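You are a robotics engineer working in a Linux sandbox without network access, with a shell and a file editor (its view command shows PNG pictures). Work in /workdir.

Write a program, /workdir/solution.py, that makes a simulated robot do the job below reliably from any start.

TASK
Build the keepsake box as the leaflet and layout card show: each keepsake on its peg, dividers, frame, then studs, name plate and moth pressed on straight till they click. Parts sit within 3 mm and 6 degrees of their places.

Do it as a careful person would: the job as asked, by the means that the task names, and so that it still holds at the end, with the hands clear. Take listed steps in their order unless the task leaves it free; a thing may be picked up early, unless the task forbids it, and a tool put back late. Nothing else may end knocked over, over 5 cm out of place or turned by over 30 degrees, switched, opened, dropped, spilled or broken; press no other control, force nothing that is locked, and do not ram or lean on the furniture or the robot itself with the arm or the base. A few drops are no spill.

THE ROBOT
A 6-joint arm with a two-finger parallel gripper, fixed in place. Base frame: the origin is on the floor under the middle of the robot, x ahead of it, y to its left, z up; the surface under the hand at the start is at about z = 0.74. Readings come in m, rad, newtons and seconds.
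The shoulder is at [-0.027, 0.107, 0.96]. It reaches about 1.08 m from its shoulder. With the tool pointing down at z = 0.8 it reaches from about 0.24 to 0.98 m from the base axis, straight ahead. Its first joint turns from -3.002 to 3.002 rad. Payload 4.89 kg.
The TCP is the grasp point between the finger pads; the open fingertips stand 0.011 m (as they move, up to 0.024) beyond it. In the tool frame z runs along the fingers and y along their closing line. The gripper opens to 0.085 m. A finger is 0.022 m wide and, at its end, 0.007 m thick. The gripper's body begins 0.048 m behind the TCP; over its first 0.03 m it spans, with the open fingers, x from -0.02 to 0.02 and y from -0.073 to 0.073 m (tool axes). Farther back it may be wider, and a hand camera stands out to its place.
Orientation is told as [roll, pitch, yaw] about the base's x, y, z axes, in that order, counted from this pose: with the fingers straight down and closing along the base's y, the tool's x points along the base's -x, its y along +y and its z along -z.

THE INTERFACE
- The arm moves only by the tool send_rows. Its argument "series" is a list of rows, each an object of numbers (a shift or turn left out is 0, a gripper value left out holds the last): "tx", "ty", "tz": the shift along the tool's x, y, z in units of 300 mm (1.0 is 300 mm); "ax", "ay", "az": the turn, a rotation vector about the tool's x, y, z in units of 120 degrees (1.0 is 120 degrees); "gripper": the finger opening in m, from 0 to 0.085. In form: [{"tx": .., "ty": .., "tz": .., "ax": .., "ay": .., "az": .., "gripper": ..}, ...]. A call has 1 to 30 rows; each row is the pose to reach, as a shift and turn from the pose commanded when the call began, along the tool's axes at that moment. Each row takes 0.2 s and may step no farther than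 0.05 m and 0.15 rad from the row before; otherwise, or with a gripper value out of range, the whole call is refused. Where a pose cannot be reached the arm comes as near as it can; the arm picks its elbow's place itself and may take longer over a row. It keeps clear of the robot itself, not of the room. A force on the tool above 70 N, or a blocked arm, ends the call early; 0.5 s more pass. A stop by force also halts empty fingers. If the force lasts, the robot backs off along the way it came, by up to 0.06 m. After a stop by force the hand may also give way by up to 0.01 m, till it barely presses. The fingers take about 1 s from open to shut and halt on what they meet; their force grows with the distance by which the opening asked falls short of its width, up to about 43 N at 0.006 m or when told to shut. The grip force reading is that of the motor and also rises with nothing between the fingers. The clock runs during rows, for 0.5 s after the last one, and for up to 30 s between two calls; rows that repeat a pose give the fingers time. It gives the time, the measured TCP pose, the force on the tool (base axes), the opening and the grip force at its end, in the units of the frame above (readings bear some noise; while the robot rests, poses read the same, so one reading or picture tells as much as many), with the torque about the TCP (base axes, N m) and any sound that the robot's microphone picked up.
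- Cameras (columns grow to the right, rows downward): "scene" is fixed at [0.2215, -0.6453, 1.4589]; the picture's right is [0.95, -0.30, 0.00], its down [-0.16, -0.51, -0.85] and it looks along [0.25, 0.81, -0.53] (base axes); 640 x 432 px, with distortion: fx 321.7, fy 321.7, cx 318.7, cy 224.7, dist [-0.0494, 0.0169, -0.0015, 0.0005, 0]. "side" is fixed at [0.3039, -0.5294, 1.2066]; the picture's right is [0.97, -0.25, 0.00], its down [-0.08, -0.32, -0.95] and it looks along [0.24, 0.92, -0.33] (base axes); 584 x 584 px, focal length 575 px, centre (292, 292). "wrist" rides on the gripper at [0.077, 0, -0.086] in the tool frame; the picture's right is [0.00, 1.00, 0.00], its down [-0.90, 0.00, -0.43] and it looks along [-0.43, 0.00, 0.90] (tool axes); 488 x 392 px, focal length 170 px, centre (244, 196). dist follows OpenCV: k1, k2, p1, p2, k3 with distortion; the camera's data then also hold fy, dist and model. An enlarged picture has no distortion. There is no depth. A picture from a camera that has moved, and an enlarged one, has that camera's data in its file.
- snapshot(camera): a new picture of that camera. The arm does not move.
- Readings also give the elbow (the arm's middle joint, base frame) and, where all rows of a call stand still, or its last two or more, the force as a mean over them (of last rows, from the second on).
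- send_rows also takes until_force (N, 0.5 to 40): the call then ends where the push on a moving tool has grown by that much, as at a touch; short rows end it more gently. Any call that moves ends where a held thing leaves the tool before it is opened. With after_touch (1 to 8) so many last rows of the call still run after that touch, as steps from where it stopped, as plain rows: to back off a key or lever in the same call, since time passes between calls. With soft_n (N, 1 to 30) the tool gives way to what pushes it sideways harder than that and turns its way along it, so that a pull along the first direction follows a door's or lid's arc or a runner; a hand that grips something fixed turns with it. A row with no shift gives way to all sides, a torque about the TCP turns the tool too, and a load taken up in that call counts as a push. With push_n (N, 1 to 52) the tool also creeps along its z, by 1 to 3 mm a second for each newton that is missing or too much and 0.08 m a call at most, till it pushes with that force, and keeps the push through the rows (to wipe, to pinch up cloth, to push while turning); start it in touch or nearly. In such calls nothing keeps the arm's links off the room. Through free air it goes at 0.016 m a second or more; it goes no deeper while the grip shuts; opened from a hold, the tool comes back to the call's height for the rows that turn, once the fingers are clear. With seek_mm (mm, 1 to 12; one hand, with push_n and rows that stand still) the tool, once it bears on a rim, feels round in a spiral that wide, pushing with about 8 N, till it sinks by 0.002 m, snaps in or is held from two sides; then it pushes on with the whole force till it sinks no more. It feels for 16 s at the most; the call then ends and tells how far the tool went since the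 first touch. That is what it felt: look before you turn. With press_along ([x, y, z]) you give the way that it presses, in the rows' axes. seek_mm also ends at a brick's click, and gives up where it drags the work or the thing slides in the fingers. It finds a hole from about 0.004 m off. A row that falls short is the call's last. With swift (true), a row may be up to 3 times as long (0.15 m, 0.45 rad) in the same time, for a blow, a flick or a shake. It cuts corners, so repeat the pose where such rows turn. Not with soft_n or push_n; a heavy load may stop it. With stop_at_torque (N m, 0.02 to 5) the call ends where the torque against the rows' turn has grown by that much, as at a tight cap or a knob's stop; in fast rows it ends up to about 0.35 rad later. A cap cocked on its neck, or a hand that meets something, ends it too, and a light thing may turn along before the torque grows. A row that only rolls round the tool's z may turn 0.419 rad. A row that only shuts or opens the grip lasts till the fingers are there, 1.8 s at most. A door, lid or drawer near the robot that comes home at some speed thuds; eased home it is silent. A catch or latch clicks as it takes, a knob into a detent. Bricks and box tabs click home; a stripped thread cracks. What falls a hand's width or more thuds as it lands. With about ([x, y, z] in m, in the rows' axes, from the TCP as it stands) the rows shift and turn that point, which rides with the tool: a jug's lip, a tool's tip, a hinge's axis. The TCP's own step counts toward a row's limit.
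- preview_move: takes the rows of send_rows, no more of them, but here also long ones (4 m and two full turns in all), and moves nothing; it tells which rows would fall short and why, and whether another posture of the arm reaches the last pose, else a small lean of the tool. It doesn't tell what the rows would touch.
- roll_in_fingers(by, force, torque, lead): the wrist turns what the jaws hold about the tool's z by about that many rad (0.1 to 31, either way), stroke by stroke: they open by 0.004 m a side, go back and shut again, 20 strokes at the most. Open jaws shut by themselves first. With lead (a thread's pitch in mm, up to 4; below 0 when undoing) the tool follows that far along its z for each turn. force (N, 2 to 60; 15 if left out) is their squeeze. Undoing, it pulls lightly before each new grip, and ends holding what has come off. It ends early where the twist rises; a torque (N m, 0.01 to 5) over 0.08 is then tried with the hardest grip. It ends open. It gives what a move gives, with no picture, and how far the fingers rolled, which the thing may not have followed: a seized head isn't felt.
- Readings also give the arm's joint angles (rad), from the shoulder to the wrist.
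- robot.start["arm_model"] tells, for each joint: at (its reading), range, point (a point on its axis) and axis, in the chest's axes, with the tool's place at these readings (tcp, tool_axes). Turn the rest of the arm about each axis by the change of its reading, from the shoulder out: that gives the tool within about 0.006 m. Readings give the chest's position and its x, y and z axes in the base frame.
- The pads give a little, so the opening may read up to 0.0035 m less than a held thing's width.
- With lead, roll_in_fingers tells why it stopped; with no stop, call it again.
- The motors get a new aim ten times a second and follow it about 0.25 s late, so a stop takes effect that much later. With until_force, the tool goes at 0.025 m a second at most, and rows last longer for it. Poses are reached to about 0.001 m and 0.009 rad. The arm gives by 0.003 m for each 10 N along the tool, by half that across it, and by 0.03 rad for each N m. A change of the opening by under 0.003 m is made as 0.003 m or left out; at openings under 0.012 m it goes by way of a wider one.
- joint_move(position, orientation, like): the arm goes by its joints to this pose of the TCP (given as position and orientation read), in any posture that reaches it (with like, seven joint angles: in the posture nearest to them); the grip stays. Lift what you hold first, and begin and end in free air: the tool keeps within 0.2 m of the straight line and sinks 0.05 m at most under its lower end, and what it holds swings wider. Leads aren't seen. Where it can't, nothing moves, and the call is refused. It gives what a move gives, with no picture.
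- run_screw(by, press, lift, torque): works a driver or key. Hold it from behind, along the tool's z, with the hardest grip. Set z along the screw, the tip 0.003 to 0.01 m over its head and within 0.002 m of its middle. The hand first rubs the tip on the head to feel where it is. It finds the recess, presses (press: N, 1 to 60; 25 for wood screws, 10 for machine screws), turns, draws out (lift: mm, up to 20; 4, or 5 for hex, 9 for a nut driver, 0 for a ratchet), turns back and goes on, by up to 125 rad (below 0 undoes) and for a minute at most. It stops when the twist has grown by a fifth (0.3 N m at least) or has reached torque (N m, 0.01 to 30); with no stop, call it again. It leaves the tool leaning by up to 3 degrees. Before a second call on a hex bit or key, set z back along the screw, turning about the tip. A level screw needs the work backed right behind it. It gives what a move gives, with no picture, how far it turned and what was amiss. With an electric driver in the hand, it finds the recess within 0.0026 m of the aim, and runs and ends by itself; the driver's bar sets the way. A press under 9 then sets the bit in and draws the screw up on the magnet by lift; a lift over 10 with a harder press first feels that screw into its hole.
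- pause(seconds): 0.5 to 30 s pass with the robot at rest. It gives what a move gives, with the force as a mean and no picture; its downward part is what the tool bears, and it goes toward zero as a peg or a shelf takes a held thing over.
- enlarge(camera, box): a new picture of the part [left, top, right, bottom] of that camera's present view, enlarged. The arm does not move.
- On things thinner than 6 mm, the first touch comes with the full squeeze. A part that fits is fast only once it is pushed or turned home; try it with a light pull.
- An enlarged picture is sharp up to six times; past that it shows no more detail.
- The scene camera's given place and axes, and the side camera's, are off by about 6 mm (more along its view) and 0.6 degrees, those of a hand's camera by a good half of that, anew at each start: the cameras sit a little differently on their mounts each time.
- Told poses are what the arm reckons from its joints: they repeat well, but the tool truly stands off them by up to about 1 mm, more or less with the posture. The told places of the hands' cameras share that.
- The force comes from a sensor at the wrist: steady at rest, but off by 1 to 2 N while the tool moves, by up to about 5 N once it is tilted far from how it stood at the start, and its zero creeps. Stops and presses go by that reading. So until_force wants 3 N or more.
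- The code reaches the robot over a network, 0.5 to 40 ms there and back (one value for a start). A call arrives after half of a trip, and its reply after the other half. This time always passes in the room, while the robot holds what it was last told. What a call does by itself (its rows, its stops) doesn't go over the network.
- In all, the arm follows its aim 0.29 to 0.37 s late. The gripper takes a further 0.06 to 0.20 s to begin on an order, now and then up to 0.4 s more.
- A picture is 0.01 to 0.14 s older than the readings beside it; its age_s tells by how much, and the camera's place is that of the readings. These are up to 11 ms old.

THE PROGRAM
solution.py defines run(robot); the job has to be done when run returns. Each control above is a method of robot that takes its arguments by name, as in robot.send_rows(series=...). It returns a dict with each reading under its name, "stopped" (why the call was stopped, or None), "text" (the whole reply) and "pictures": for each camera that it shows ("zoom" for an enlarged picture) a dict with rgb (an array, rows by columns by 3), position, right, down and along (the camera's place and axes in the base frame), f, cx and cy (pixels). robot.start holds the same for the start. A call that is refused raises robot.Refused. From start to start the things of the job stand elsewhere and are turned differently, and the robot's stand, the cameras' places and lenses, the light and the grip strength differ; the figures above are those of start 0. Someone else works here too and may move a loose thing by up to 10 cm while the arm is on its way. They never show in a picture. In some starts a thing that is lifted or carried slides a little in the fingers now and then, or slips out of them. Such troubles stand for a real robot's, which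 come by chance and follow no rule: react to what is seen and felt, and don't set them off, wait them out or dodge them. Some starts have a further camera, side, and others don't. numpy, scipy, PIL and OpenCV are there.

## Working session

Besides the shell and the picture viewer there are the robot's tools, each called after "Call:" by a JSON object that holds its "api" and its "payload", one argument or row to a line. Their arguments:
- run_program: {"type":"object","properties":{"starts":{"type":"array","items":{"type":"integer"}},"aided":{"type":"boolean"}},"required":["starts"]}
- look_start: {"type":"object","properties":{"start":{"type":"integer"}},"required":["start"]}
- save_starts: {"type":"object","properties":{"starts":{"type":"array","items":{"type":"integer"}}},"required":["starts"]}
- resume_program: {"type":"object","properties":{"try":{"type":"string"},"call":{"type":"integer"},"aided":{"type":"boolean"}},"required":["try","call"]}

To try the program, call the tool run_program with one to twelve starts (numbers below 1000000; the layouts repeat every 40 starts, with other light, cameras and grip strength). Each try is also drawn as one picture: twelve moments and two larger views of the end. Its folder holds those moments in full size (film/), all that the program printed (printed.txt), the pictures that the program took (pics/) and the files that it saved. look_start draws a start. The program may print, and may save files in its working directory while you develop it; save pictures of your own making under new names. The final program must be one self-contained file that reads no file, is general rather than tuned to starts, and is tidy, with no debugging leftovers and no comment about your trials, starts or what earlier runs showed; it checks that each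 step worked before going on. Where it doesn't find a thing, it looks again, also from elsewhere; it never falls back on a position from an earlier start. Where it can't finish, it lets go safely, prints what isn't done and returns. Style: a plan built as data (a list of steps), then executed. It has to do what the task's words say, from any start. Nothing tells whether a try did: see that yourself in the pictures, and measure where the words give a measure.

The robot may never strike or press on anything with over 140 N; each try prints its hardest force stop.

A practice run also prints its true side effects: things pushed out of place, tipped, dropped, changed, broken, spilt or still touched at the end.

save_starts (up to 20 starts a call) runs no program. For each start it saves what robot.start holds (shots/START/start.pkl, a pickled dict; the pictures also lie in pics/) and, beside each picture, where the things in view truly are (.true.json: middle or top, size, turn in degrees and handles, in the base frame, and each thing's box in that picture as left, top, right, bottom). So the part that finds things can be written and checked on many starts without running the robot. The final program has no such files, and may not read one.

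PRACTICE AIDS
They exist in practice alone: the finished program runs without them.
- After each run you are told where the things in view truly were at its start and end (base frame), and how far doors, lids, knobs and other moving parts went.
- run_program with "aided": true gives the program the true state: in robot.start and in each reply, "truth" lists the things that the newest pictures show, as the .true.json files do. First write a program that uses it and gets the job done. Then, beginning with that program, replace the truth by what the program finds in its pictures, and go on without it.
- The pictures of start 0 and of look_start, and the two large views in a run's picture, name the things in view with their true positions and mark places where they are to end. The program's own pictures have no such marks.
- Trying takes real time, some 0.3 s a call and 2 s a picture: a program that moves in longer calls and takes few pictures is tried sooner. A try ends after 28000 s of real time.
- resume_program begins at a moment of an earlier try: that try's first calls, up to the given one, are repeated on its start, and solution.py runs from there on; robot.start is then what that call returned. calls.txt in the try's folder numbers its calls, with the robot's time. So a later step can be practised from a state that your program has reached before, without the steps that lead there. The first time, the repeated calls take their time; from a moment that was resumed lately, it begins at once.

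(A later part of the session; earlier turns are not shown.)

```bash
cd /workdir && cat dev/p1_core.py dev/p2_box.py
```

```text
"""Builds the keepsake box with the hand's camera and the wrist's force sensor.

Lengths are in mm and angles in rad. The box's axes: x along its length, y from its
label toward the leaflet, z up from the middle of its underside.
"""
from contextlib import suppress
from copy import copy
from dataclasses import dataclass, field
from functools import cached_property, lru_cache
from itertools import permutations, product

import cv2
import numpy as np
from scipy.spatial import ConvexHull
from scipy.spatial.transform import Rotation

X, Y, Z = np.eye(3)
DEG = np.pi / 180


class Trouble(Exception):
    """A step did not go as it should; it can be tried again."""


class Stuck(Exception):
    """A step cannot be done."""


# ---------------------------------------------------------------- geometry

def turn(vector):
    return Rotation.from_rotvec(vector).as_matrix()


def rotvec(matrix):
    return Rotation.from_matrix(matrix).as_rotvec()


def wrap(angle, period=2 * np.pi):
    return (angle + period / 2) % period - period / 2


def unit(v):
    return v / np.maximum(np.linalg.norm(v, axis=-1, keepdims=True), 1e-9)


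def level(angle):
    """The level direction at this bearing."""
    return np.array([np.cos(angle), np.sin(angle), 0.0])


def bearing(v):
    return np.arctan2(v[1], v[0])


def apart(a, b):
    """The distance between two points, seen from above."""
    return np.hypot(a[0] - b[0], a[1] - b[1])


class Pose:
    """A place p and axes R. `a @ b` chains poses or maps points."""

    def __init__(self, p=(0, 0, 0), R=None):
        self.p = np.array(p, float)
        self.R = np.eye(3) if R is None else R

    def __matmul__(self, other):
        if isinstance(other, Pose):
            return Pose(self @ other.p, self.R @ other.R)
        return np.asarray(other, float) @ self.R.T + self.p

    def __add__(self, shift):
        return Pose(self.p + shift, self.R)

    def inv(self):
        return Pose(-self.R.T @ self.p, self.R.T)

    def at_height(self, z):
        return Pose((self.p[0], self.p[1], z), self.R)

    @property
    def yaw(self):
        return bearing(self.R[:, 0])

    @property
    def tilt(self):
        return np.arccos(np.clip(self.R[2, 2], -1, 1))


def flat(p, yaw=0.0):
    return Pose(p, turn(yaw * Z))


@dataclass
class Block:
    """A cuboid whose upright edges may be rounded."""
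    pose: Pose
    half: np.ndarray
    radius: float = 0.0

    def moved(self, pose):
        return Block(pose @ self.pose, self.half, self.radius)

    def corners(self):
        return self.pose @ (np.array(list(product((-1, 1), repeat=3))) * self.half)

    def skin(self, pitch):
        """Points all over its surface."""
        ticks = [np.linspace(-1, 1, int(np.ceil(2 * h / pitch)) + 1) for h in self.half]
        grid = np.stack(np.meshgrid(*ticks), -1).reshape(-1, 3)
        points = grid[np.abs(grid).max(1) > 0.999] * self.half
        if self.radius:
            core = np.clip(points[:, :2], self.radius - self.half[:2], self.half[:2] - self.radius)
            over = points[:, :2] - core
            length = np.maximum(np.linalg.norm(over, axis=1, keepdims=True), self.radius)
            points[:, :2] = core + over * self.radius / length
        return self.pose @ points

    def distance(self, points):
        """How far the points are outside it (below 0 inside)."""
        q = np.abs((points - self.pose.p) @ self.pose.R) - self.half
        side = outside(q[..., 0] + self.radius, q[..., 1] + self.radius) - self.radius
        return outside(side, q[..., 2])


def outside(a, b):
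    return np.hypot(np.maximum(a, 0), np.maximum(b, 0)) + np.minimum(np.maximum(a, b), 0)


def block(xs, ys, zs, radius=0.0):
    spans = np.array([xs, ys, zs], float)
    return Block(Pose(spans.mean(1)), np.ptp(spans, axis=1) / 2, radius)


def post(x, y, radius, zs):
    return block((x - radius, x + radius), (y - radius, y + radius), zs, radius)


# ---------------------------------------------------------------- the arm and its hand

DOWN = np.diag([-1.0, 1.0, -1.0])
SHOULDER = np.array([60.0, 0.0, 960.0])
ARM_LENGTH, ARM_OFFSET, WRIST_OFFSET, HAND_LENGTH = 812.0, 134.0, 100.0, 242.0
ROLL_LIMIT = 2.95
CAMERA = Pose((77, 0, -87), np.array([[0, 1, 0], [-0.9027, 0, -0.4303], [-0.4303, 0, 0.9027]]).T)
WIDEST = 85.0


def tool_axes(yaw, lean=0.0, side=0.0):
    """The tool's axes; a lean swings the fingertips away from the camera's side."""
    return Rotation.from_euler("xyz", (side, -lean, yaw)).as_matrix() @ DOWN


def wrist_joints(pose):
    """The middles of the wrist's three joints at this tool pose, from the hand back."""
    last = pose.p - HAND_LENGTH * pose.R[:, 2]
    swing = bearing(last - SHOULDER) - np.arcsin(min(1.0, ARM_OFFSET / apart(last, SHOULDER)))
    left = level(swing + np.pi / 2)
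    middle = last + WRIST_OFFSET * unit(np.cross(left, pose.R[:, 2]))
    return np.array([last, middle, middle - ARM_OFFSET * left])


def posture(pose):
    """The arm's bearing, its stretch and the wrist's roll at this tool pose."""
    last, middle, first = wrist_joints(pose)
    link = middle - last
    return (bearing(middle - first) - np.pi / 2, np.linalg.norm(first - SHOULDER),
            np.arctan2(-link @ pose.R[:, 1], link @ pose.R[:, 0]))


def reachable(pose):
    _, stretch, roll = posture(pose)
    return 250 < stretch < ARM_LENGTH and abs(roll) < ROLL_LIMIT


def within_reach(pose):
    """The pose, drawn toward the robot as far as it has to be."""
    for _ in range(4):
        pose += -max(0.0, posture(pose)[1] - ARM_LENGTH) * level(bearing(pose.p - SHOULDER))
    return pose


def tip_length(gap):
    """How far the fingertips stand beyond the tool point."""
    return np.interp(gap, (0, 24, 40, 62, 85), (23.5, 23.5, 22.2, 17.8, 10.4))


def finger_blocks(gap):
    tip, inner = tip_length(gap), gap / 2
    blocks = []
    for s in (-1, 1):
        blocks += [block((-11, 11), (s * inner, s * (inner + 7.5)), (tip - 38, tip)),
                   block((-11, 11), (s * inner, s * (inner + 13.5)), (tip - 38, tip - 6)),
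                   block((-19, 19), (s * inner, s * (inner + 16)), (tip - 56, tip - 38)),
                   block((-14, 14), (s * inner, s * (inner + 34)), (tip - 56, tip - 43)),
                   block((-20, 20), (s * 8, s * (inner / 2 + 44)), (-60, tip - 56))]
    return blocks


BODY_BLOCKS = [block((-20, 20), (-72, 72), (-100, -48)),
               post(0, 0, 39, (-280, -100)),
               block((-56, -30), (-22, 22), (-124, -83)),
               Block(CAMERA @ Pose((0, 0, -14)), np.array([15.0, 14.0, 13.0]))]


def path(start, goal, step):
    """Poses from start to goal; they stay within the reach of the arm and of its wrist."""
    angles = []
    for pose in (start, goal):
        side, pitch, yaw = Rotation.from_matrix(pose.R @ DOWN).as_euler("xyz")
        swing = posture(pose)[0]
        angles.append(np.array([swing + wrap(yaw - swing), -pitch, side]))
    change = angles[1] - angles[0]
    count = max(1, int(np.ceil(max(np.linalg.norm(goal.p - start.p) / step, np.abs(change).sum() / 0.14))))
    while True:
        poses = [within_reach(Pose(start.p + (goal.p - start.p) * t, tool_axes(*(angles[0] + change * t))))
                 for t in np.arange(1, count + 1) / count]
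        if all(np.linalg.norm(b.p - a.p) < 48 for a, b in zip([start] + poses, poses)):
            return poses
        count += 1


class Hand:
    """Moves the tool to poses in the base frame and keeps the latest readings."""

    def __init__(self, robot):
        self.robot, self.clicks, self.holding = robot, 0, False
        self.read(robot.start)
        self.aim = self.pose

    def read(self, reply):
        self.pose = Pose(1000 * np.array(reply["position"]),
                         Rotation.from_euler("xyz", reply["orientation"]).as_matrix() @ DOWN)
        self.gap = 1000 * reply["finger_gap"]
        self.force = np.array(reply["ft_force"])
        self.clicks += "snap" in reply["text"] or "click" in reply["text"]
        self.stopped = reply["stopped"]
        if self.holding and (self.gap < 1.2 or "left the tool" in reply["text"]):
            self.holding, self.stopped = False, "the part slipped out"

    def send(self, poses, gap=None, **options):
        """Runs through the poses; False if the robot stopped on the way."""
        for first in range(0, len(poses), 20):
            part = poses[first:first + 20]
            rows = []
            for pose in part:
                step = self.aim.inv() @ pose
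                values = np.r_[step.p / 300, rotvec(step.R) / (120 * DEG)]
                rows.append(dict(zip(("tx", "ty", "tz", "ax", "ay", "az"), map(float, values))))
                if gap is not None:
                    rows[-1]["gripper"] = float(gap) / 1000
            self.read(self.robot.send_rows(series=rows, **options))
            miss = part[-1].inv() @ self.pose
            far_off = np.linalg.norm(miss.p) > 6 + 0.4 * np.linalg.norm(self.force) or np.linalg.norm(rotvec(miss.R)) > 0.1
            if far_off and not self.stopped and part[-1] is not self.aim:
                self.stopped = "the arm fell short"
            self.aim = self.pose if self.stopped else part[-1]
            if self.stopped:
                return False
        return True

    def move(self, *goals, step=40, gap=None):
        poses = [self.aim]
        for goal in goals:
            poses += path(poses[-1], goal, step)
        if not self.send(poses[1:] + poses[-1:], gap):
            raise Trouble("a move was stopped: " + self.stopped)

    def settle(self, goal):
        """Goes to the goal exactly. The arm ignores very small steps, so it comes from aside."""
        for _ in range(3):
            aside = Pose(goal.p + 3 * Z, turn(0.025 * Z) @ goal.R)
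            self.move(aside, aside, goal)
            self.aim = self.pose
            miss = goal.inv() @ self.pose
            if np.linalg.norm(miss.p) < 0.5 and np.linalg.norm(rotvec(miss.R)) < 0.004:
                break

    def feel(self, goal, force, step=5):
        """Goes slowly toward the goal; True if it met this force before it got there."""
        if self.send(path(self.aim, goal, step), until_force=force):
            return False
        if "force" not in self.stopped:
            raise Trouble("a move was stopped: " + self.stopped)
        return True

    def seek(self):
        """Feels round in a small spiral till what the tool bears on lets it sink."""
        held = self.holding
        self.read(self.robot.send_rows(series=[{"tz": 0.0}] * 5, push_n=8, seek_mm=3))
        self.aim = self.pose
        if held and not self.holding:
            raise Trouble(self.stopped)

    def ease(self):
        """Takes the pressure off whatever the tool bears on."""
        if np.linalg.norm(self.aim.p - self.pose.p) > 1:
            self.move(self.pose)

    def grip(self, gap):
        """Opens the fingers to this gap; with 0 they shut on what is between them."""
        self.holding = False
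        self.send([self.aim], gap)
        self.holding = gap == 0 and self.gap > 2


# ---------------------------------------------------------------- the hand's camera

PICTURE = np.array([488.0, 392.0])
FOCAL = 169.5


class View:
    """One picture with the place it was taken from."""

    def __init__(self, picture, hand, eye):
        self.eye, self.tool, self.gap = eye, hand.pose, hand.gap
        axes = np.array([picture["right"], picture["down"], picture["along"]]).T
        self.told = Pose(1000 * np.array(picture["position"]), turn(rotvec(axes)))
        self.f = picture["f"]
        self.centre = np.array([picture["cx"], picture["cy"]]) - 0.5
        self.rgb = picture["rgb"]
        self.smooth = cv2.GaussianBlur(self.rgb.astype(np.float32), (0, 0), 0.8)
        self.open = np.ones(self.rgb.shape[:2], np.uint8)
        for part in finger_blocks(hand.gap) + BODY_BLOCKS[:1]:
            self.cover(Block(self.tool @ part.pose, part.half + 1.0).corners())

    @property
    def pose(self):
        return self.told @ self.eye.error

    def cover(self, corners):
        """Marks what lies behind this convex body as hidden."""
        hull = cv2.convexHull(np.clip(self.project(corners), -3e4, 3e4).astype(np.int32))
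        cv2.fillConvexPoly(self.open, hull, 0)

    def project(self, points):
        pose = self.pose
        q = (np.asarray(points) - pose.p) @ pose.R
        return self.centre + self.f * q[..., :2] / np.maximum(q[..., 2:], 1.0)

    def scale(self, point):
        """Pixels to a mm at this point."""
        pose = self.pose
        return self.f / max((point - pose.p) @ pose.R[:, 2], 1.0)

    def sample(self, uv, image=None):
        uv = np.asarray(uv, np.float32)
        grid = uv.reshape(-1, uv.shape[-2], 2)
        values = cv2.remap(self.smooth if image is None else image, grid, None, cv2.INTER_LINEAR)
        return values.reshape(uv.shape[:-1] + values.shape[2:])

    def sees(self, uv):
        return self.sample(uv, self.open) > 0

    def edges(self, uv, normals, reach, key=None):
        """The strongest edge along each normal within reach. With a key, the colour
        weighted by it has to fall along the normal."""
        steps = np.linspace(-1, 1, 2 * int(min(reach, 15) * 2 + 2) + 1) * (reach + 1)
        line = uv[:, None] + steps[:, None] * normals[:, None]
        along = normals[:, None, ::-1] * (1, -1)
        colours = sum(self.sample(line + k * along) for k in (-1.2, 0, 1.2)) / 3
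        fall = (colours[:, :-2] - colours[:, 2:]) / (steps[2] - steps[0])
        strength = np.linalg.norm(fall, axis=2) if key is None else fall @ unit(np.array(key, float))
        steps = steps[1:-1]
        best = 1 + np.argmax((strength * np.exp(-0.5 * (steps / reach) ** 2))[:, 1:-1], 1)
        a, b, c = (strength[np.arange(len(uv)), best + k] for k in (-1, 0, 1))
        peak = np.clip(0.5 * (a - c) / np.minimum(a - 2 * b + c, -1e-6), -1, 1)
        offset = steps[best] + peak * (steps[1] - steps[0])
        seen = self.sees(line).all(1)
        return uv + offset[:, None] * normals, seen, seen & (b > 2.5) & (b >= a) & (b >= c)


@dataclass
class Sheet:
    """A level grid of square cells around a pose, to see pictures from above."""
    pose: Pose
    size: tuple
    cell: float

    def point(self, column, row):
        shape = np.array(self.size) // self.cell
        x, y = (column - (shape[0] - 1) / 2) * self.cell, (row - (shape[1] - 1) / 2) * self.cell
        return self.pose @ np.stack([x, y, np.zeros_like(x)], -1)

    def points(self):
        return self.point(*np.meshgrid(*(np.arange(s // self.cell) for s in self.size)))

    def value(self, image, point):
        """What an image on this grid holds at the point; 0 beyond the grid."""
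        column, row = ((self.pose.inv() @ point)[:2] + np.array(self.size) / 2) // self.cell
        return image[int(row), int(column)] if 0 <= row < image.shape[0] and 0 <= column < image.shape[1] else 0

    def seen_from(self, view, image):
        """An image on this grid as the view would show it."""
        corners = np.array(list(product((0.0, 9.0), repeat=2)))
        inside = corners + ((self.pose.inv() @ view.pose.p)[:2] + np.array(self.size) / 2) / self.cell
        warp = cv2.getPerspectiveTransform(np.float32(inside), np.float32(view.project(self.point(*inside.T))))
        return cv2.warpPerspective(image, warp, view.open.shape[::-1])

    def draw(self, view):
        """The view's colours on the grid, and which cells it shows."""
        uv = view.project(self.points())
        return view.sample(uv), view.sample(uv, cv2.erode(view.open, np.ones((3, 3)), borderValue=0)) > 0


class Eye:
    """The hand's camera; `error` is how it truly sits, counted from how it is told."""

    def __init__(self, robot, hand):
        self.robot, self.hand = robot, hand
        self.error = Pose()

    def wide(self):
        return View(self.robot.snapshot(camera="wrist")["pictures"]["wrist"], self.hand, self)

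    def close(self, points):
        """An enlarged picture that takes in these points."""
        q = (self.hand.pose @ CAMERA @ self.error).inv() @ np.array(points)
        uv = np.clip(PICTURE / 2 + FOCAL * q[:, :2] / np.maximum(q[:, 2:], 1.0), 0, PICTURE)
        half = PICTURE / 2 * np.clip((np.ptp(uv, axis=0) / PICTURE).max(), 1 / 6, 0.98)
        middle = np.clip((uv.min(0) + uv.max(0)) / 2, half, PICTURE - half)
        box = [float(v) for v in np.r_[middle - half, middle + half]]
        return View(self.robot.enlarge(camera="wrist", box=box)["pictures"]["zoom"], self.hand, self)

    def near(self, point, radius):
        return self.close(point + radius * np.r_[np.eye(3)[:2], -np.eye(3)[:2]])


def camera_at(point, axes):
    """The tool pose with these axes that puts the camera at this point."""
    return Pose(point - axes @ CAMERA.p, axes)


# ---------------------------------------------------------------- fitting shapes to pictures

class Wire:
    """Straight edges of a thing, each as (from, to, outward direction)."""

    def __init__(self, lines, key=None, pitch=4.0):
        self.key = key
        rows = []
        for a, b, out in lines:
            a, b = np.array(a, float), np.array(b, float)
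            count = max(3, int(np.linalg.norm(b - a) / pitch))
            rows += [(a + (b - a) * t, unit(b - a), out) for t in (np.arange(count) + 0.5) / count]
        self.points, self.tangents, self.outward = np.array(rows, float).transpose(1, 0, 2)

    def outline(self, view, pose):
        """Points on its edges, and their outward normals in the picture."""
        uv = view.project(pose @ self.points)
        along = unit(view.project(pose @ (self.points + 0.1 * self.tangents)) - uv)
        normals = along[:, ::-1] * (1, -1)
        outward = view.project(pose @ (self.points + 0.1 * self.outward)) - uv
        return self.points, normals * np.sign((normals * outward).sum(1, keepdims=True))


class Body:
    """A thing made of convex pieces, each given by its corners."""

    def __init__(self, pieces, key=None, pitch=1.0, above=-1.0):
        self.pieces, self.key, self.pitch, self.above = [np.array(p, float) for p in pieces], key, pitch, above

    @cached_property
    def points(self):
        return np.vstack(self.pieces)

    @cached_property
    def skin(self):
        """Points about a mm apart all over its surface."""
        points = []
        for a, b, c in np.vstack([piece[ConvexHull(piece).simplices] for piece in self.pieces]):
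            n = int(np.linalg.norm([b - a, c - b, a - c], axis=1).max()) + 1
            points += [a + (i * (b - a) + j * (c - a)) / n for i in range(n + 1) for j in range(n + 1 - i)]
        return np.array(points)[np.unique(np.round(np.array(points) / 1.2), axis=0, return_index=True)[1]]

    def hulls(self, view, pose):
        for piece in self.pieces:
            uv = np.clip(view.project(pose @ piece), -3e3, 3e3).astype(np.float32)
            ring = cv2.convexHull(uv, returnPoints=False)[:, 0]
            yield piece[ring], uv[ring]

    def mask(self, view, pose):
        mask = np.zeros(view.open.shape, np.uint8)
        for _, uv in self.hulls(view, pose):
            cv2.fillConvexPoly(mask, np.round(uv * 8).astype(np.int32), 1, shift=3)
        return mask

    def outline(self, view, pose):
        """Points on its silhouette, and their outward normals in the picture."""
        points, normals = [], []
        for corners, uv in self.hulls(view, pose):
            sides = np.roll(uv, -1, 0) - uv
            run = np.r_[0, np.cumsum(np.linalg.norm(sides, axis=1))]
            at = np.arange(0, run[-1], self.pitch * view.scale(pose.p))
            i = np.searchsorted(run, at, "right") - 1
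            t = ((at - run[i]) / (run[i + 1] - run[i]))[:, None]
            points.append(corners[i] * (1 - t) + np.roll(corners, -1, 0)[i] * t)
            normals.append(unit(sides[i])[:, ::-1] * (1, -1))
        points, normals = np.vstack(points), np.vstack(normals)
        outer = view.sample(view.project(pose @ points) + 1.6 * normals, self.mask(view, pose)) == 0
        outer &= points[:, 2] > self.above
        return points[outer], normals[outer]


def rectangle(hx, hy, z, sign=1, trim=0.0):
    """A level rectangle's sides; with sign -1 the thing lies outside it."""
    return ([((trim - hx, s * hy, z), (hx - trim, s * hy, z), sign * s * Y) for s in (-1, 1)] +
            [((s * hx, trim - hy, z), (s * hx, hy - trim, z), sign * s * X) for s in (-1, 1)])


def prism(plan, zs):
    return [(x, y, z) for x, y in plan for z in zs]


def lathe(profile, lobes=0.0, **options):
    """A round body from its (radius, height) pairs; six lobes may stand out by a share of the radius."""
    rings = [[r * (1 + lobes * (z > 0) * np.cos(6 * a)) * level(a) + z * Z for a in np.arange(48) * np.pi / 24]
             for r, z in profile]
    return Body([np.vstack(pair) for pair in zip(rings, rings[1:])], **options)


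def nudged(pose, change):
    """The pose shifted by change[:3] and turned about itself by change[3:] in hundredths."""
    return Pose(pose.p + change[:3], turn(change[3:] / 100) @ pose.R)


class Match:
    """The edges that one view shows near a shape's outline."""

    def __init__(self, view, shape, pose, reach):
        points, normals = shape.outline(view, pose)
        self.view, self.scale = view, view.scale(pose.p)
        edges, seen, good = view.edges(view.project(pose @ points), normals,
                                       max(reach * self.scale, 1.5), shape.key)
        self.points, self.normals, self.edges = points[good], normals[good], edges[good]
        self.seen = seen.sum()

    def misses(self, pose):
        """How far the edges lie outside the outline, in mm."""
        return ((self.edges - self.view.project(pose @ self.points)) * self.normals).sum(1) / self.scale


def solve(misses, count, scale):
    """Gauss-Newton steps from zero in which misses well over the scale count little."""
    x = np.zeros(count)
    base = misses(x)
    slopes = np.array([misses(0.01 * e) - base for e in np.eye(count)]).T / 0.01
    for soft in (4, 2, 1, 1, 1):
        weighted = slopes.T / (1 + (base / (soft * scale)) ** 2)
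        x -= np.linalg.solve(weighted @ slopes + 0.02 * np.eye(count), weighted @ base + 0.02 * x)
        base = misses(x)
    return x


def fit(views, shape, pose, freedom, reaches):
    """Lays the shape's outline on the edges in the views. `freedom` holds the changes
    allowed, one a row. Gives the pose and the share of the visible outline that fits."""
    for reach in reaches:
        matches = [Match(view, shape, pose, reach) for view in views]
        if sum(len(m.points) for m in matches) < 8:
            return pose, 0.0
        change = solve(lambda x: np.concatenate([m.misses(nudged(pose, x @ freedom)) for m in matches]),
                       len(freedom), reach / 5)
        pose = nudged(pose, change @ freedom)
    close = sum((np.abs(m.misses(pose)) < max(0.5, 0.7 / m.scale)).sum() for m in matches)
    return pose, close / sum(m.seen for m in matches)


def best_fit(views, shape, poses, freedom, reaches):
    return max((fit(views, shape, pose, freedom, reaches) for pose in poses), key=lambda found: found[1])


def fine_fit(view, shape, pose, freedom, spread=2):
    """Fits from several starts along the line of sight, where inner edges could mislead."""
    ahead = level(bearing(pose.p - view.pose.p))
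    return best_fit([view], shape, [pose + k * ahead for k in sorted(range(-spread, spread + 1), key=abs)],
                    freedom, (1.2, 0.7, 0.7))


def around(pose, step):
    return [pose + pose.R @ (x, y, 0) for x, y in product((0, -step, step), repeat=2)]


FREE = np.eye(6)
SLIDE, SLIDE_AND_TURN, STAY_LEVEL = FREE[:2], FREE[[0, 1, 5]], FREE[[0, 1, 2, 5]]


def spot(sheet, feature, pattern, reach, yaws):
    """Where on the sheet the feature looks most like pattern(x, y), which is nan where
    it does not matter. Gives that pose and the likeness."""
    n = int(reach / sheet.cell)
    x, y = np.meshgrid(*[np.arange(-n, n + 1) * sheet.cell] * 2)
    feature = cv2.copyMakeBorder(feature.astype(np.float32), n, n, n, n, cv2.BORDER_REPLICATE)
    best = (sheet.pose, -1.0)
    for yaw in yaws:
        wanted = pattern(x * np.cos(yaw) + y * np.sin(yaw), y * np.cos(yaw) - x * np.sin(yaw))
        known = np.isfinite(wanted).astype(np.float32)
        wanted = np.nan_to_num(wanted - np.nanmean(wanted)).astype(np.float32)
        total, square, common = (cv2.matchTemplate(a, b, cv2.TM_CCORR)
                                 for a, b in ((feature, known), (feature ** 2, known), (feature, wanted)))
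        spread = np.maximum(square - total ** 2 / known.sum(), 0) + 0.05 * feature.var() * known.sum()
        _, score, _, (column, row) = cv2.minMaxLoc(common / np.sqrt(spread * (wanted ** 2).sum()))
        if score > best[1]:
            best = (flat(sheet.point(np.array(column), np.array(row)), sheet.pose.yaw + yaw), score)
    return best


# ---------------------------------------------------------------- the box

TABLE = 740.0
FLOOR, RIM, PEG_TOP, FRAME_TOP, PIN_TOP = 6.0, 37.5, 14.5, 49.5, 57.5
BOX_RIM = Wire(rectangle(111, 91, RIM, trim=4) + rectangle(95, 75, RIM, sign=-1, trim=4), key=(0, 0, 1))
BOX_CORNERS = block((-124, 124), (-104, 104), (RIM, RIM)).corners()
PINS = list(product((-100, 0, 100), (-80, 80)))
PEGS = list(product((-64, 0, 64), (-51, 0, 51)))
BOX_WALLS = ([block((-111, 111), (s * 75, s * 91), (0, RIM)) for s in (-1, 1)] +
             [block((s * 95, s * 111), (-91, 91), (0, RIM)) for s in (-1, 1)])
BOX_BLOCKS = (BOX_WALLS + [block((-111, 111), (-91, 91), (0, FLOOR))] +
              [block((-61, 61), (s * 91, s * 105), (0, 9)) for s in (-1, 1)] +
              [block((s * 111, s * 125), (-41, 41), (0, 9)) for s in (-1, 1)] +
              [post(x, y, 2.5, (RIM, PIN_TOP)) for x, y in PINS] +
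              [post(x, y, 2.5, (FLOOR, PEG_TOP)) for x, y in PEGS])
PEG = lathe([(2.5, -8.5), (2.5, -1.5), (1.5, 0)], key=(0, 0, -1), pitch=0.4, above=-7)
PIN = lathe([(2.5, -8.5), (2.5, -1.5), (1.5, 0)], key=(1, 0, -1), pitch=0.4, above=-6)
HIGH = 410.0


def rim_pattern(x, y):
    out = np.maximum(np.abs(x) - 111, np.abs(y) - 91)
    return np.where(out < 25, np.interp(out, (-22, -14, -2, 2), (0.6, 1, 1, 0)), np.nan)


def spot_box(view):
    """The best match for the box's white rim in a view, and the likeness."""
    sheet = Sheet(Pose((*view.pose.p[:2], TABLE + RIM)), (1000, 1000), 4.0)
    colours, shown = sheet.draw(view)
    pale = np.sqrt(colours.min(2))
    rim, score = spot(sheet, np.where(shown, pale, np.median(pale[shown])), rim_pattern, 170,
                      np.arange(0, 180, 3) * DEG)
    return rim.at_height(TABLE), score


def find_box(hand, eye):
    """Looks down from high up, farther and farther to the sides, till it sees the box."""
    start = bearing(hand.pose.p)
    hand.move(hand.pose.at_height(max(hand.pose.p[2], TABLE + HIGH + CAMERA.p[2])))
    for radius, swing in product((600, 480), (0, -25, 25, -50, 50, -75, 75)):
        way = start + swing * DEG
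        hand.move(camera_at(radius * level(way) + (TABLE + HIGH) * Z, tool_axes(way)))
        box, score = spot_box(eye.wide())
        if score > 0.5:
            box, share = best_fit([eye.close(box @ BOX_CORNERS)], BOX_RIM, around(box, 6), STAY_LEVEL, (7, 4, 2))
            if share > 0.6:
                return flat((*box.p[:2], TABLE), box.yaw + np.pi * (box.R[:, 1] @ box.p < 0))
    raise Trouble("the box was not found")


def calibrate(eye, views, box):
    """Finds how the camera sits, and the box's exact pose, from several views of the rim."""
    seen_at = [best_fit([view], BOX_RIM, around(box, 8), STAY_LEVEL, (7, 4, 2))[0] for view in views]
    for reach in (2.5, 1.5, 1.0):
        matches = [Match(view, BOX_RIM, pose, reach) for view, pose in zip(views, seen_at)]
        error = eye.error

        def misses(x):
            eye.error = nudged(error, x[:6])
            trial = nudged(box, x[6:10] @ STAY_LEVEL)
            return np.concatenate([m.misses(trial) - x[10] for m in matches])

        x = solve(misses, 11, reach ** 2 / 5)
        eye.error, box = nudged(error, x[:6]), nudged(box, x[6:10] @ STAY_LEVEL)
        seen_at = [box] * len(views)
    return box
```

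```bash
cd /workdir && cat dev/p3_table.py dev/p4_kinds.py dev/p5_bench.py
```

```text
# ---------------------------------------------------------------- telling things from the table

BOARD_SLOPE = 64 * DEG
RACK_SLOTS = np.array([-52.5, -17.5, 17.5, 52.5])
RACK_TOP = Wire(rectangle(22, 70, 14, trim=2), key=(1, 0.3, -0.5), pitch=2)


def tones(rgb):
    """Colours as brightness, warmth and greenness; a change of light only adds to them."""
    r, g, b = np.moveaxis(np.log(np.asarray(rgb, np.float32) + 6), -1, 0)
    return np.stack([(r + g + b) / 3, r - b, g - (r + b) / 2], -1)


def disc(radius):
    return cv2.getStructuringElement(cv2.MORPH_ELLIPSE, (2 * int(radius) + 1,) * 2)


def against_table(colours, shown, table_tone, cell):
    """The tones counted from those of the bare table nearby, and where they stand out."""
    tone = tones(colours)
    bare = shown & (np.linalg.norm(tone[..., 1:] - table_tone[1:], axis=2) < 0.11)
    if bare.sum() < 100:
        return tone - table_tone, shown
    ground = np.median(tone[bare], axis=0)
    bare &= np.abs(tone[..., 0] - ground[0]) < 0.5
    for width in (40, 14):
        size = tuple(max(2, int(n * cell / 4)) for n in bare.shape[::-1])
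        sums = np.dstack([(tone - ground) * bare[..., None], bare]).astype(np.float32)
        sums = cv2.GaussianBlur(cv2.resize(sums, size, interpolation=cv2.INTER_AREA), (0, 0), width / 4)
        sums = cv2.resize(sums, bare.shape[::-1])
        ground = ground + sums[..., :3] / (sums[..., 3:] + 0.02)
        differs = tone - ground
        hue = np.linalg.norm(differs[..., 1:], axis=2)
        bare = shown & (hue < 0.09) & (differs[..., 0] < 0.18) & (differs[..., 0] > -0.3)
    return differs, shown & ((hue > 0.13) | (differs[..., 0] > 0.2) | (differs[..., 0] < -0.45))


@dataclass(eq=False)
class Blob:
    """A small thing seen on the table, not yet named."""
    pose: Pose
    size: np.ndarray
    area: float
    tone: np.ndarray
    slant: float
    is_not: set = field(default_factory=set)

    def block(self):
        half = np.maximum(self.size / 2, 10)
        return Block(self.pose, np.r_[half, 19], 0.8 * half.min())


def find_blobs(view, sheet, differs, stands_out, usable):
    """The small patches that stand out and lie well inside the usable part of the sheet."""
    mask = cv2.morphologyEx(stands_out.astype(np.uint8), cv2.MORPH_CLOSE, disc(2.5 / sheet.cell))
    mask = cv2.morphologyEx(mask, cv2.MORPH_OPEN, disc(2 / sheet.cell))
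    inside = cv2.erode(usable.astype(np.uint8), disc(2), borderValue=0)
    blobs = []
    for contour in cv2.findContours(mask, cv2.RETR_EXTERNAL, cv2.CHAIN_APPROX_NONE)[0]:
        area = cv2.contourArea(contour) * sheet.cell ** 2
        if not 60 < area < 2200 or not inside[contour[:, 0, 1], contour[:, 0, 0]].all():
            continue
        patch = cv2.drawContours(np.zeros_like(mask), [contour], 0, 1, -1) > 0
        points = sheet.point(*np.nonzero(patch)[::-1])
        middle = points.mean(0)
        pose = flat(middle, bearing(np.linalg.eigh(np.cov(points[:, :2].T))[1][:, 1]))
        size = np.ptp(pose.inv() @ points, axis=0)[:2]
        if size[0] < 80 and size[1] > 7:
            blobs.append(Blob(pose, size, area, differs[patch].mean(0), apart(middle, view.pose.p) / (view.pose.p - middle)[2]))
    return blobs


def overview(sheet, views, table_tone):
    """Joins views: where bare table was seen, and the tones in the nearest view."""
    points = sheet.points()
    bare, nearest, joined = np.zeros(points.shape[:2], np.uint8), np.inf, 0
    for view in views:
        colours, shown = sheet.draw(view)
        differs, stands_out = against_table(colours, shown, table_tone, sheet.cell)
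        bare |= cv2.morphologyEx((shown & ~stands_out).astype(np.uint8), cv2.MORPH_OPEN, disc(3))
        distance = np.linalg.norm(points - view.pose.p, axis=2) + 1e4 * ~shown
        joined = np.where((distance < nearest)[..., None], differs, joined)
        nearest = np.minimum(nearest, distance)
    _, labels, stats, _ = cv2.connectedComponentsWithStats(bare)
    return bare & (stats[labels, cv2.CC_STAT_AREA] * sheet.cell ** 2 > 10000), joined


def find_boards(sheet, bare, differs):
    """The leaflet and the card: long straight feet of big pale things that face the robot."""
    depth = int(60 / sheet.cell)
    hides = cv2.dilate(bare, np.ones((depth, 1)), anchor=(0, 0)) == 0
    pale = cv2.dilate(differs[..., 0], np.ones((6, 1)), anchor=(0, 0)) > 0.3
    rows, columns = np.nonzero((bare[:-1] > 0) & hides[1:] & pale[1:])
    feet = sheet.point(columns, rows)
    feet = feet[np.abs((sheet.pose.inv() @ feet)[:, 1] - 150) < 150]
    boards = []
    while len(feet):
        lines = [flat(p, sheet.pose.yaw + a * DEG) for p in feet[::10] for a in range(-36, 37)]
        line = max(lines, key=lambda line: (np.abs((feet - line.p) @ line.R[:, 1]) < 3).sum())
        x, y, _ = (line.inv() @ feet).T
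        run = np.sort(x[np.abs(y) < 5])
        run = max(np.split(run, 1 + np.flatnonzero(np.diff(run) > 40)), key=len)
        if len(run) * sheet.cell < 120:
            break
        feet = feet[(np.abs(y) > 12) | (x < run[0]) | (x > run[-1])]
        ends = (run[0] - 5, run[-1] + 5)
        boards += [block(ends, (0, 300), (-25, 0)).moved(line @ Pose(R=turn(BOARD_SLOPE * X))),
                   block(ends, (0, 200), (0, 4)).moved(line)]
    return boards


def frame_pattern(x, y):
    out = np.maximum(np.abs(x) - 111, np.abs(y) - 91)
    return np.where((out < 14) & (out > -40), (out < 0) & (out > -22), np.nan)


def rack_pattern(x, y):
    slot = np.abs(y[..., None] - RACK_SLOTS).min(-1) < 4
    return np.where((np.abs(x) < 78) & (np.abs(y) < 85), np.where((np.abs(x) < 22) & (np.abs(y) < 66), 1, 0.8 * slot), np.nan)


def tealness(differs):
    return np.clip(-differs[..., 1], 0, 0.3) * (differs[..., 2] > 0.1)


# ---------------------------------------------------------------- the parts

@dataclass
class Grip:
    """A way to hold a part: the tool's pose in the part's axes. Only an exact grip is fit for building.
    A grip of a fallen part has `down`, the tool's axes for putting it down; `reach` is how much
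    deeper the fingers go to feel for the table."""
    pose: Pose
    width: float
    play: float = 12.0
    cost: float = 0.0
    exact: bool = True
    rock: float = 0.0
    down: np.ndarray = None
    reach: float = 0.0
    topples: bool = False

    @property
    def release(self):
        """The opening that lets go."""
        return max(self.width + 6, 12)

    def tool(self, part):
        """The tool's pose for a part at this pose; a part in a slot may be rocked about its foot."""
        return part @ Pose(R=turn(self.rock * X)) @ self.pose

    def way_up(self, part):
        """The line along which the fingers come down, as its shift for each mm of height."""
        closing = self.tool(part).R[:, 1] * (self.down is not None)
        return (Z - closing[2] * closing) / (1 - closing[2] ** 2)


def pinch(point, yaw, lean, width, inset=11.0, **options):
    """A grip in which the fingertips' edge passes through the point, `inset` from its lower end."""
    axes = tool_axes(yaw, lean)
    return Grip(Pose(point - axes @ (np.copysign(11 - inset, lean), 0, tip_length(width)), axes), width, **options)


def low_pinches(height, yaws, width, shifts=(0,), cost=0.0, exact=True):
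    """Grips of a low thing, upright ones and leaning ones for reaching far."""
    for yaw, lean, shift, play in product(yaws, (0, 15, 25, 35, 45, -15, -30, -45), shifts, (12, 6)):
        inset = min(11, 2 / max(abs(np.sin(lean * DEG)), 0.01))
        point = shift * level(yaw) + (height + inset * abs(np.sin(lean * DEG))) * Z
        yield pinch(point, yaw, lean * DEG, width, inset, play=play, exact=exact and lean == 0 and shift == 0,
                    cost=cost + abs(lean) / 8 + abs(shift) / 2 + (12 - play) / 2)


@dataclass(eq=False)
class Kind:
    """A sort of part. Its origin is the middle of its underside. It fits in `turns` ways round;
    `yaws` are the turns from which a first fit starts, none if its outline is round."""
    name: str
    shape: Body
    blocks: list
    grips: list
    turns: int
    looks: tuple = ()
    yaws: tuple = (0, np.pi)

    @property
    def height(self):
        return max(b.corners()[:, 2].max() for b in self.blocks)

    @cached_property
    def middle(self):
        return self.height / 2 * Z

    @cached_property
    def plain_shape(self):
        """Its shape for fits in front of any background."""
        shape = copy(self.shape)
        shape.key = None
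        return shape

    @property
    def is_round(self):
        return self.turns == ROUND

    def unlikeness(self, blob):
        flank = 0.8 * np.ptp(self.shape.points, axis=0)[1:].prod()
        seen = np.r_[blob.tone, np.sqrt(max(blob.area - flank * (blob.slant - 0.3), 0.6 * blob.area))]
        return min(np.linalg.norm((seen - look) / (0.16, 0.07, 0.04, 3.0)) for look in self.looks)

    @property
    def freedom(self):
        return SLIDE_AND_TURN if self.yaws else SLIDE

    def poses_like(self, pose):
        return [pose @ flat((0, 0, 0), 2 * np.pi * k / self.turns) for k in range(self.turns)]


@dataclass(eq=False)
class Part:
    kind: Kind
    pose: Pose

    def blocks(self):
        return [b.moved(self.pose) for b in self.kind.blocks]

    def corners(self, margin=0.0):
        return np.vstack([Block(b.pose, b.half + margin).corners() for b in self.blocks()])

    def points(self):
        return self.pose @ self.kind.shape.points

    @property
    def middle(self):
        return self.pose @ self.kind.middle

    def turned(self, vector):
        """The part turned about its middle, in its own axes."""
        return Part(self.kind, self.pose @ Pose(self.kind.middle, turn(vector)) @ Pose(-self.kind.middle))

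    @property
    def roll(self):
        """How far it is turned about its length from standing upright."""
        return np.arctan2(self.pose.R[2, 1], self.pose.R[2, 2])

    def sits_at(self, seat):
        """Whether it is at the seat, in one of the ways that it fits."""
        return (apart(self.pose.p, seat.p) < 2.5 and abs(self.pose.p[2] - seat.p[2]) < 3
                and self.pose.tilt < (14 if self.kind.is_round else 4) * DEG
                and (self.kind.is_round or abs(wrap(self.pose.yaw - seat.yaw, 2 * np.pi / self.kind.turns)) < 5 * DEG))


ROUND = 24


def round_kind(name, profile, width, looks, tips=1.5, lobes=0.0):
    blocks = [post(0, 0, max(r, s), (low, high)) for (r, low), (s, high) in zip(profile, profile[1:]) if high > low]
    yaws = np.arange(ROUND) * 2 * np.pi / ROUND
    return Kind(name, lathe(profile, lobes), blocks, list(low_pinches(tips, yaws, width, (0, -6, 6))), ROUND, looks,
                tuple(yaws[:4]) if lobes else ())


def divider_kind(name, length):
    grips = []
    for yaw, lean, shift, rock, depth in product((0, np.pi), (0, -20, 20, -35, 35), (0, -24, 24, -36, 36, -50, 50, -66, 66),
                                                 (0, -4, 4), (24, 17, 12, 8)):
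        grip = pinch(np.array((shift, 0, 31 - depth)), yaw, lean * DEG, 3, play=9, rock=rock * DEG,
                     cost=abs(lean) / 6 + abs(shift) / 12 + abs(rock) + (24 - depth) / 2.5)
        near_end = (grip.pose @ CAMERA).inv() @ (31 * Z - length / 2 * level(yaw))
        grip.cost += 4 * (abs(near_end[1]) > near_end[2])
        grips.append(grip)
    slab = block((-length / 2, length / 2), (-1.5, 1.5), (0, 31))
    return Kind(name, Body([slab.corners()], key=(1, 0, -1)), [slab], grips, 2)


def frame_kind():
    rails = ([block((-111, 111), (s * 69, s * 91), (0, 12)) for s in (-1, 1)] +
             [block((s * 89, s * 111), (-91, 91), (0, 12)) for s in (-1, 1)])
    grips = []
    for side, flip, shift, lean in product(range(4), (0, np.pi), (0, -30, 30), (0, -20, 20)):
        point = flat((0, 0, 0), side * np.pi / 2) @ (shift, 100 if side % 2 else 80, 1.5 + 11 * abs(np.sin(lean * DEG)))
        grips.append(pinch(point, side * np.pi / 2 + flip, lean * DEG, 22, play=14, exact=lean == 0,
                           cost=3 * (side % 2) + abs(shift) / 8 + abs(lean) / 8))
    top = rectangle(111, 91, 12, trim=3) + rectangle(89, 69, 12, sign=-1, trim=3)
    return Kind("frame", Wire(top, key=(-1, 1, 0.3)), rails, grips, 2)


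def plate_kind():
    plan = [(np.array((27.2, 4.8)) + 4.5 * level(a)[:2]) * (sx, sy)
            for sx, sy, a in product((-1, 1), (-1, 1), np.linspace(0, np.pi / 2, 5))]
    grips = [*low_pinches(1.5, (0, np.pi), 18.7, (0, -12, 12, -24, 24)),
             *low_pinches(1.5, (-np.pi / 2, np.pi / 2), 63, cost=2, exact=False)]
    return Kind("name plate", Body([prism(plan, (0, 10))], key=(1, 0, -1)), [block((-32, 32), (-9.5, 9.5), (0, 11))],
                grips, 1, [(0.17, 0.59, -0.03, 37)])


def moth_kind():
    fore = [(1, -1.5), (2.5, 5.5), (5.9, 9.6), (11, 12.8), (17.2, 14.5), (19.8, 11.5), (19.8, 6.7), (17.7, 1.7), (13.8, -1.8)]
    hind = [(1, -2.4), (13.8, -2), (16.2, -6), (16.2, -9.8), (12.9, -13.5), (8.8, -15), (4.7, -12.3), (1.7, -8.2)]
    wings = [prism(np.array(wing) * (s, 1), (9.3, 12.3)) for wing in (fore, hind) for s in (-1, 1)]
    trunk = prism([(0, -11.7), (-1.8, -1.5), (1.8, -1.5), (-1.8, 8.8), (1.8, 8.8), (0, 9.8)], (9, 12))
    hub = lathe([(7, 0), (7, 9)]).points
    grips = [*low_pinches(1.5, (0, np.pi), 29.6),
             *low_pinches(1.5, (-np.pi / 2, np.pi / 2), 40, (-6, 6), cost=2, exact=False)]
    return Kind("moth", Body(wings + [trunk, hub], key=(1, 0, -1)),
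                [block((-20, 20), (-15, 14.5), (9, 12.5), 4), post(0, 0, 7, (0, 9))], grips, 1, [(-0.27, 0.86, 0.16, 31)])


REEL = round_kind("reel", [(12, 0), (12, 2.4), (11.4, 3), (11.4, 25), (12, 25.6), (12, 28)], 24,
                  [(0.27, 0.61, -0.02, 27.5)])
THIMBLE = round_kind("thimble", [(10, 0), (10, 2), (9.3, 3.7), (8.1, 18), (6.2, 21.4), (4.8, 22.1), (0, 23)], 18.2,
                     [(0.35, 0.14, -0.01, 13), (0, 0.1, 0, 20)], tips=4)
BEAD = round_kind("bead", [(7, 0), (10.5, 3), (11.9, 6.7), (12, 10), (11.9, 13.3), (10.5, 17), (7, 20)], 23.8,
                  [(-0.1, -0.7, -0.09, 22.5), (0, -0.4, -0.07, 23.5)])
PAWN = round_kind("pawn", [(11, 0), (11, 8), (7, 11), (4, 17), (7, 18.6), (3.7, 20.4), (6, 23), (6, 26), (2.5, 29)],
                  22, [(-0.66, 0.1, -0.02, 19)])
FLOWER = round_kind("flower", [(9.1, 0), (11.3, 4.4), (12, 14.5), (8.3, 15.5), (7.6, 19.8), (4.6, 20), (3.1, 23)], 23.5,
                    [(0.32, 0.36, -0.28, 23.7)], lobes=0.065)
BELL = round_kind("bell", [(12, 0), (11.8, 1.5), (9, 6.2), (8.3, 15), (6.1, 19), (2.5, 20.7), (2.5, 24), (4, 26), (2, 28.6)],
                  17.7, [(-0.28, 0.74, 0.15, 21)], tips=6.5)
ACORN = round_kind("acorn", [(7.3, 0), (10.4, 2.6), (11.1, 8.7), (9.5, 9), (9.6, 16.6), (7.1, 22.6), (1.6, 26.8)], 21.8,
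                   [(-0.28, 0.72, -0.04, 21.4)])
PULL = round_kind("pull", [(8.5, 0), (8.5, 3), (6.5, 6), (7, 12), (12, 15), (12, 21), (7, 25)], 23.5,
                  [(0.78, 0.14, -0.01, 23)])
BOBBIN = round_kind("bobbin", [(10, 0), (10, 2.4), (9.4, 3), (9.4, 18), (10, 18.6), (10, 21)], 20, [(0.2, 0.5, 0.08, 22.4)])
STUD = round_kind("stud", [(8, 0), (8, 8.7), (6.3, 10.2), (0, 11)], 16.1, [(0.42, 0.13, -0.01, 13.5)])
LONG, SHORT = divider_kind("long divider", 199), divider_kind("short divider", 159)
FRAME, PLATE, MOTH = frame_kind(), plate_kind(), moth_kind()
DIVIDERS, CAPS = (LONG, SHORT), (STUD, PLATE, MOTH)
REVERSIBLE = (REEL, BEAD, BOBBIN, FRAME)
SMALL_KINDS = (REEL, THIMBLE, BEAD, PAWN, FLOWER, BELL, ACORN, PULL, BOBBIN) + CAPS


LETTERING = (
    "##..##.#####.#####.####...###...##...##..##.#####.####.",
    "##.###.#####.#####.#####.#####..###..##.##..#####.####.",
    "#####..##....##....##.##.##.##..###..##.##..##....##.#.",
    "#####..####..####..##.##.###....###..####...####..###..",
    "#####..#####.#####.#####.#####.##.#..####...####..####.",
    "#####..####..####..####....###.##.##.#####..##......###",
    "######.##....##....##....#..##.#####.##.##..##....#..##",
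    "##..##.#####.#####.##....#####.#####.##..##.#####.#####",
    "##..##.#####.#####.##.....###.##...#.##..##.#####..###.",
)


def lettering_score(view, pose):
    """How well the name plate's lettering reads if the plate lies about at this pose."""
    colours, _ = Sheet(pose @ Pose(10.5 * Z), (61, 14), 0.25).draw(view)
    wanted = np.array([[mark == "#" for mark in row] for row in LETTERING[::-1]], np.float32)
    return cv2.matchTemplate(colours[..., 2], cv2.resize(wanted, None, fx=4, fy=4), cv2.TM_CCOEFF_NORMED).max()


# ---------------------------------------------------------------- what stands on the table

TALLEST = 30.0


def clearance(points, blocks, enough=20.0):
    """The least distance from the points to the blocks, up to `enough`."""
    low, high = points.min(0), points.max(0)
    for b in blocks:
        extent = np.abs(b.pose.R) @ b.half + max(enough, 0)
        if (b.pose.p - extent < high).all() and (b.pose.p + extent > low).all():
            enough = min(enough, b.distance(points).min())
    return enough


BODY_POINTS = np.vstack([b.skin(12) for b in BODY_BLOCKS])


@lru_cache(maxsize=None)
def hand_points(gap):
    return np.vstack([b.skin(3.5 if b.pose.p[2] > -15 else 6) for b in finger_blocks(gap)] + [BODY_POINTS])


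class Bench:
    """The box, what is built into it so far, and all else that was seen on the table."""

    def __init__(self, box, table_tone):
        self.box, self.table_tone = box, table_tone
        self.z = box.p[2]
        self.sheet = Sheet(box @ Pose((0, 120, 0)), (1400, 800), 2.0)
        self.bare = self.top = self.elbow_room = self.rack = None
        self.boards, self.built, self.loose, self.blobs = [], [], [], []

    def rack_blocks(self):
        return [block((-23, 23), (-71, 71), (0, 14)).moved(self.rack)] if self.rack else []

    def known_blocks(self, without=None):
        parts = [b for part in self.built + self.loose if part is not without for b in part.blocks()]
        return self.boards + [b.moved(self.box) for b in BOX_BLOCKS] + self.rack_blocks() + parts

    def blocks(self, without=None):
        return self.known_blocks(without) + [b.block() for b in self.blobs]

    def room(self, tool, gap, blocks, enough=6.0):
        """The hand's clearance at this pose; far below 0 if the arm cannot get there or lift from there."""
        if not (reachable(tool) and reachable(tool + 25 * Z)):
            return -99.0
        points, joints = tool @ hand_points(round(gap)), wrist_joints(tool)
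        if points[:, 2].min() < self.z - 1 or joints[:, 2].min() < self.z + 80 or clearance(joints, blocks, 75) < 75:
            return -99.0
        return clearance(points, blocks, enough)

    def headroom(self, points):
        """How high the lowest of the points is over whatever is, or may be put, under or near it."""
        tops = np.vstack([b.skin(6) for b in self.blocks() if b.corners()[:, 2].max() > self.z + TALLEST])
        cells = [tuple(((p[:, :2] - self.box.p[:2]) // 6 + 200).astype(int).clip(0, 399).T) for p in (tops, points)]
        heights = np.full((400, 400), self.z + TALLEST)
        np.maximum.at(heights, cells[0], tops[:, 2])
        return (points[:, 2] - cv2.dilate(heights, disc(3))[cells[1]]).min()

    def afloat(self, points):
        """How far a thing with these points is from resting on the table or on anything known."""
        return abs(min(points[:, 2].min() - self.z, max(0.0, clearance(points, self.known_blocks()) - 1)))

    def map_out(self, views):
        """Finds the table, the leaflet, the card, the rack and the frame in wide views."""
        self.bare, differs = overview(self.sheet, views, self.table_tone)
        self.top = cv2.fillConvexPoly(np.zeros_like(self.bare), cv2.convexHull(cv2.findNonZero(self.bare)), 1)
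        self.elbow_room = cv2.distanceTransform(self.bare, cv2.DIST_L2, 3) * self.sheet.cell
        self.boards = find_boards(self.sheet, self.bare, differs)
        yaws = np.arange(0, 180, 3) * DEG
        if self.rack is None:
            rack, score = spot(self.sheet, np.clip(differs[..., 1], 0, 0.6), rack_pattern, 120, yaws)
            self.rack = rack if score > 0.55 else None
        if not any(part.kind is FRAME for part in self.built):
            frame, score = spot(self.sheet, tealness(differs), frame_pattern, 165, yaws)
            self.loose = [part for part in self.loose if part.kind is not FRAME] + [Part(FRAME, frame)] * (score > 0.6)

    def scan(self, view, middle, size):
        """Renews the list of small things in the part of the table that the view shows."""
        sheet = Sheet(flat((*middle[:2], self.z + 10), self.box.yaw), size, 1.0)
        colours, shown = sheet.draw(view)
        differs, stands_out = against_table(colours, shown, self.table_tone, sheet.cell)
        hidden = Body([Block(b.pose, b.half + 2.5).corners() for b in self.known_blocks()]).mask(view, Pose())
        hidden = view.sample(view.project(sheet.points()), hidden) > 0
        found = [b for b in find_blobs(view, sheet, differs, stands_out & ~hidden, shown) if self.on_table(b.pose.p)]
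        in_view = cv2.erode(shown.astype(np.uint8), disc(42), borderValue=0) > cv2.dilate(hidden.astype(np.uint8), disc(16))
        for old in self.blobs[:]:
            twin = min(found, key=lambda new: apart(new.pose.p, old.pose.p), default=None)
            if twin and apart(twin.pose.p, old.pose.p) < 14:
                twin.is_not = old.is_not
                self.blobs.remove(old)
            elif sheet.value(in_view, old.pose.p):
                self.blobs.remove(old)
        self.blobs += found

    def on_table(self, point):
        """Whether bare table was seen on both sides of the point, one way or the other."""
        sides = [[any(self.sheet.value(self.bare, point + s * d * way) for d in range(12, 60, 4)) for s in (-1, 1)]
                 for way in self.box.R.T[:2]]
        return np.sum(sides) >= 2

    def is_free(self, points, blocks, margin):
        """Whether there is bare table under the points and for this far round them."""
        return (all(self.sheet.value(self.elbow_room, point) > margin for point in points)
                and clearance(points, blocks, margin) >= margin)

    def free_spots(self, near, radius):
        """Places with bare table all round that are easy to reach, the nearest first."""
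        blocks = self.blocks()
        spots = [p for p in self.sheet.points()[::12, ::12].reshape(-1, 3)
                 if 480 < apart(p, SHOULDER) < 830 and self.is_free(p[None] + 5 * Z, blocks, radius)]
        return sorted(spots, key=lambda p: apart(p, near))
```

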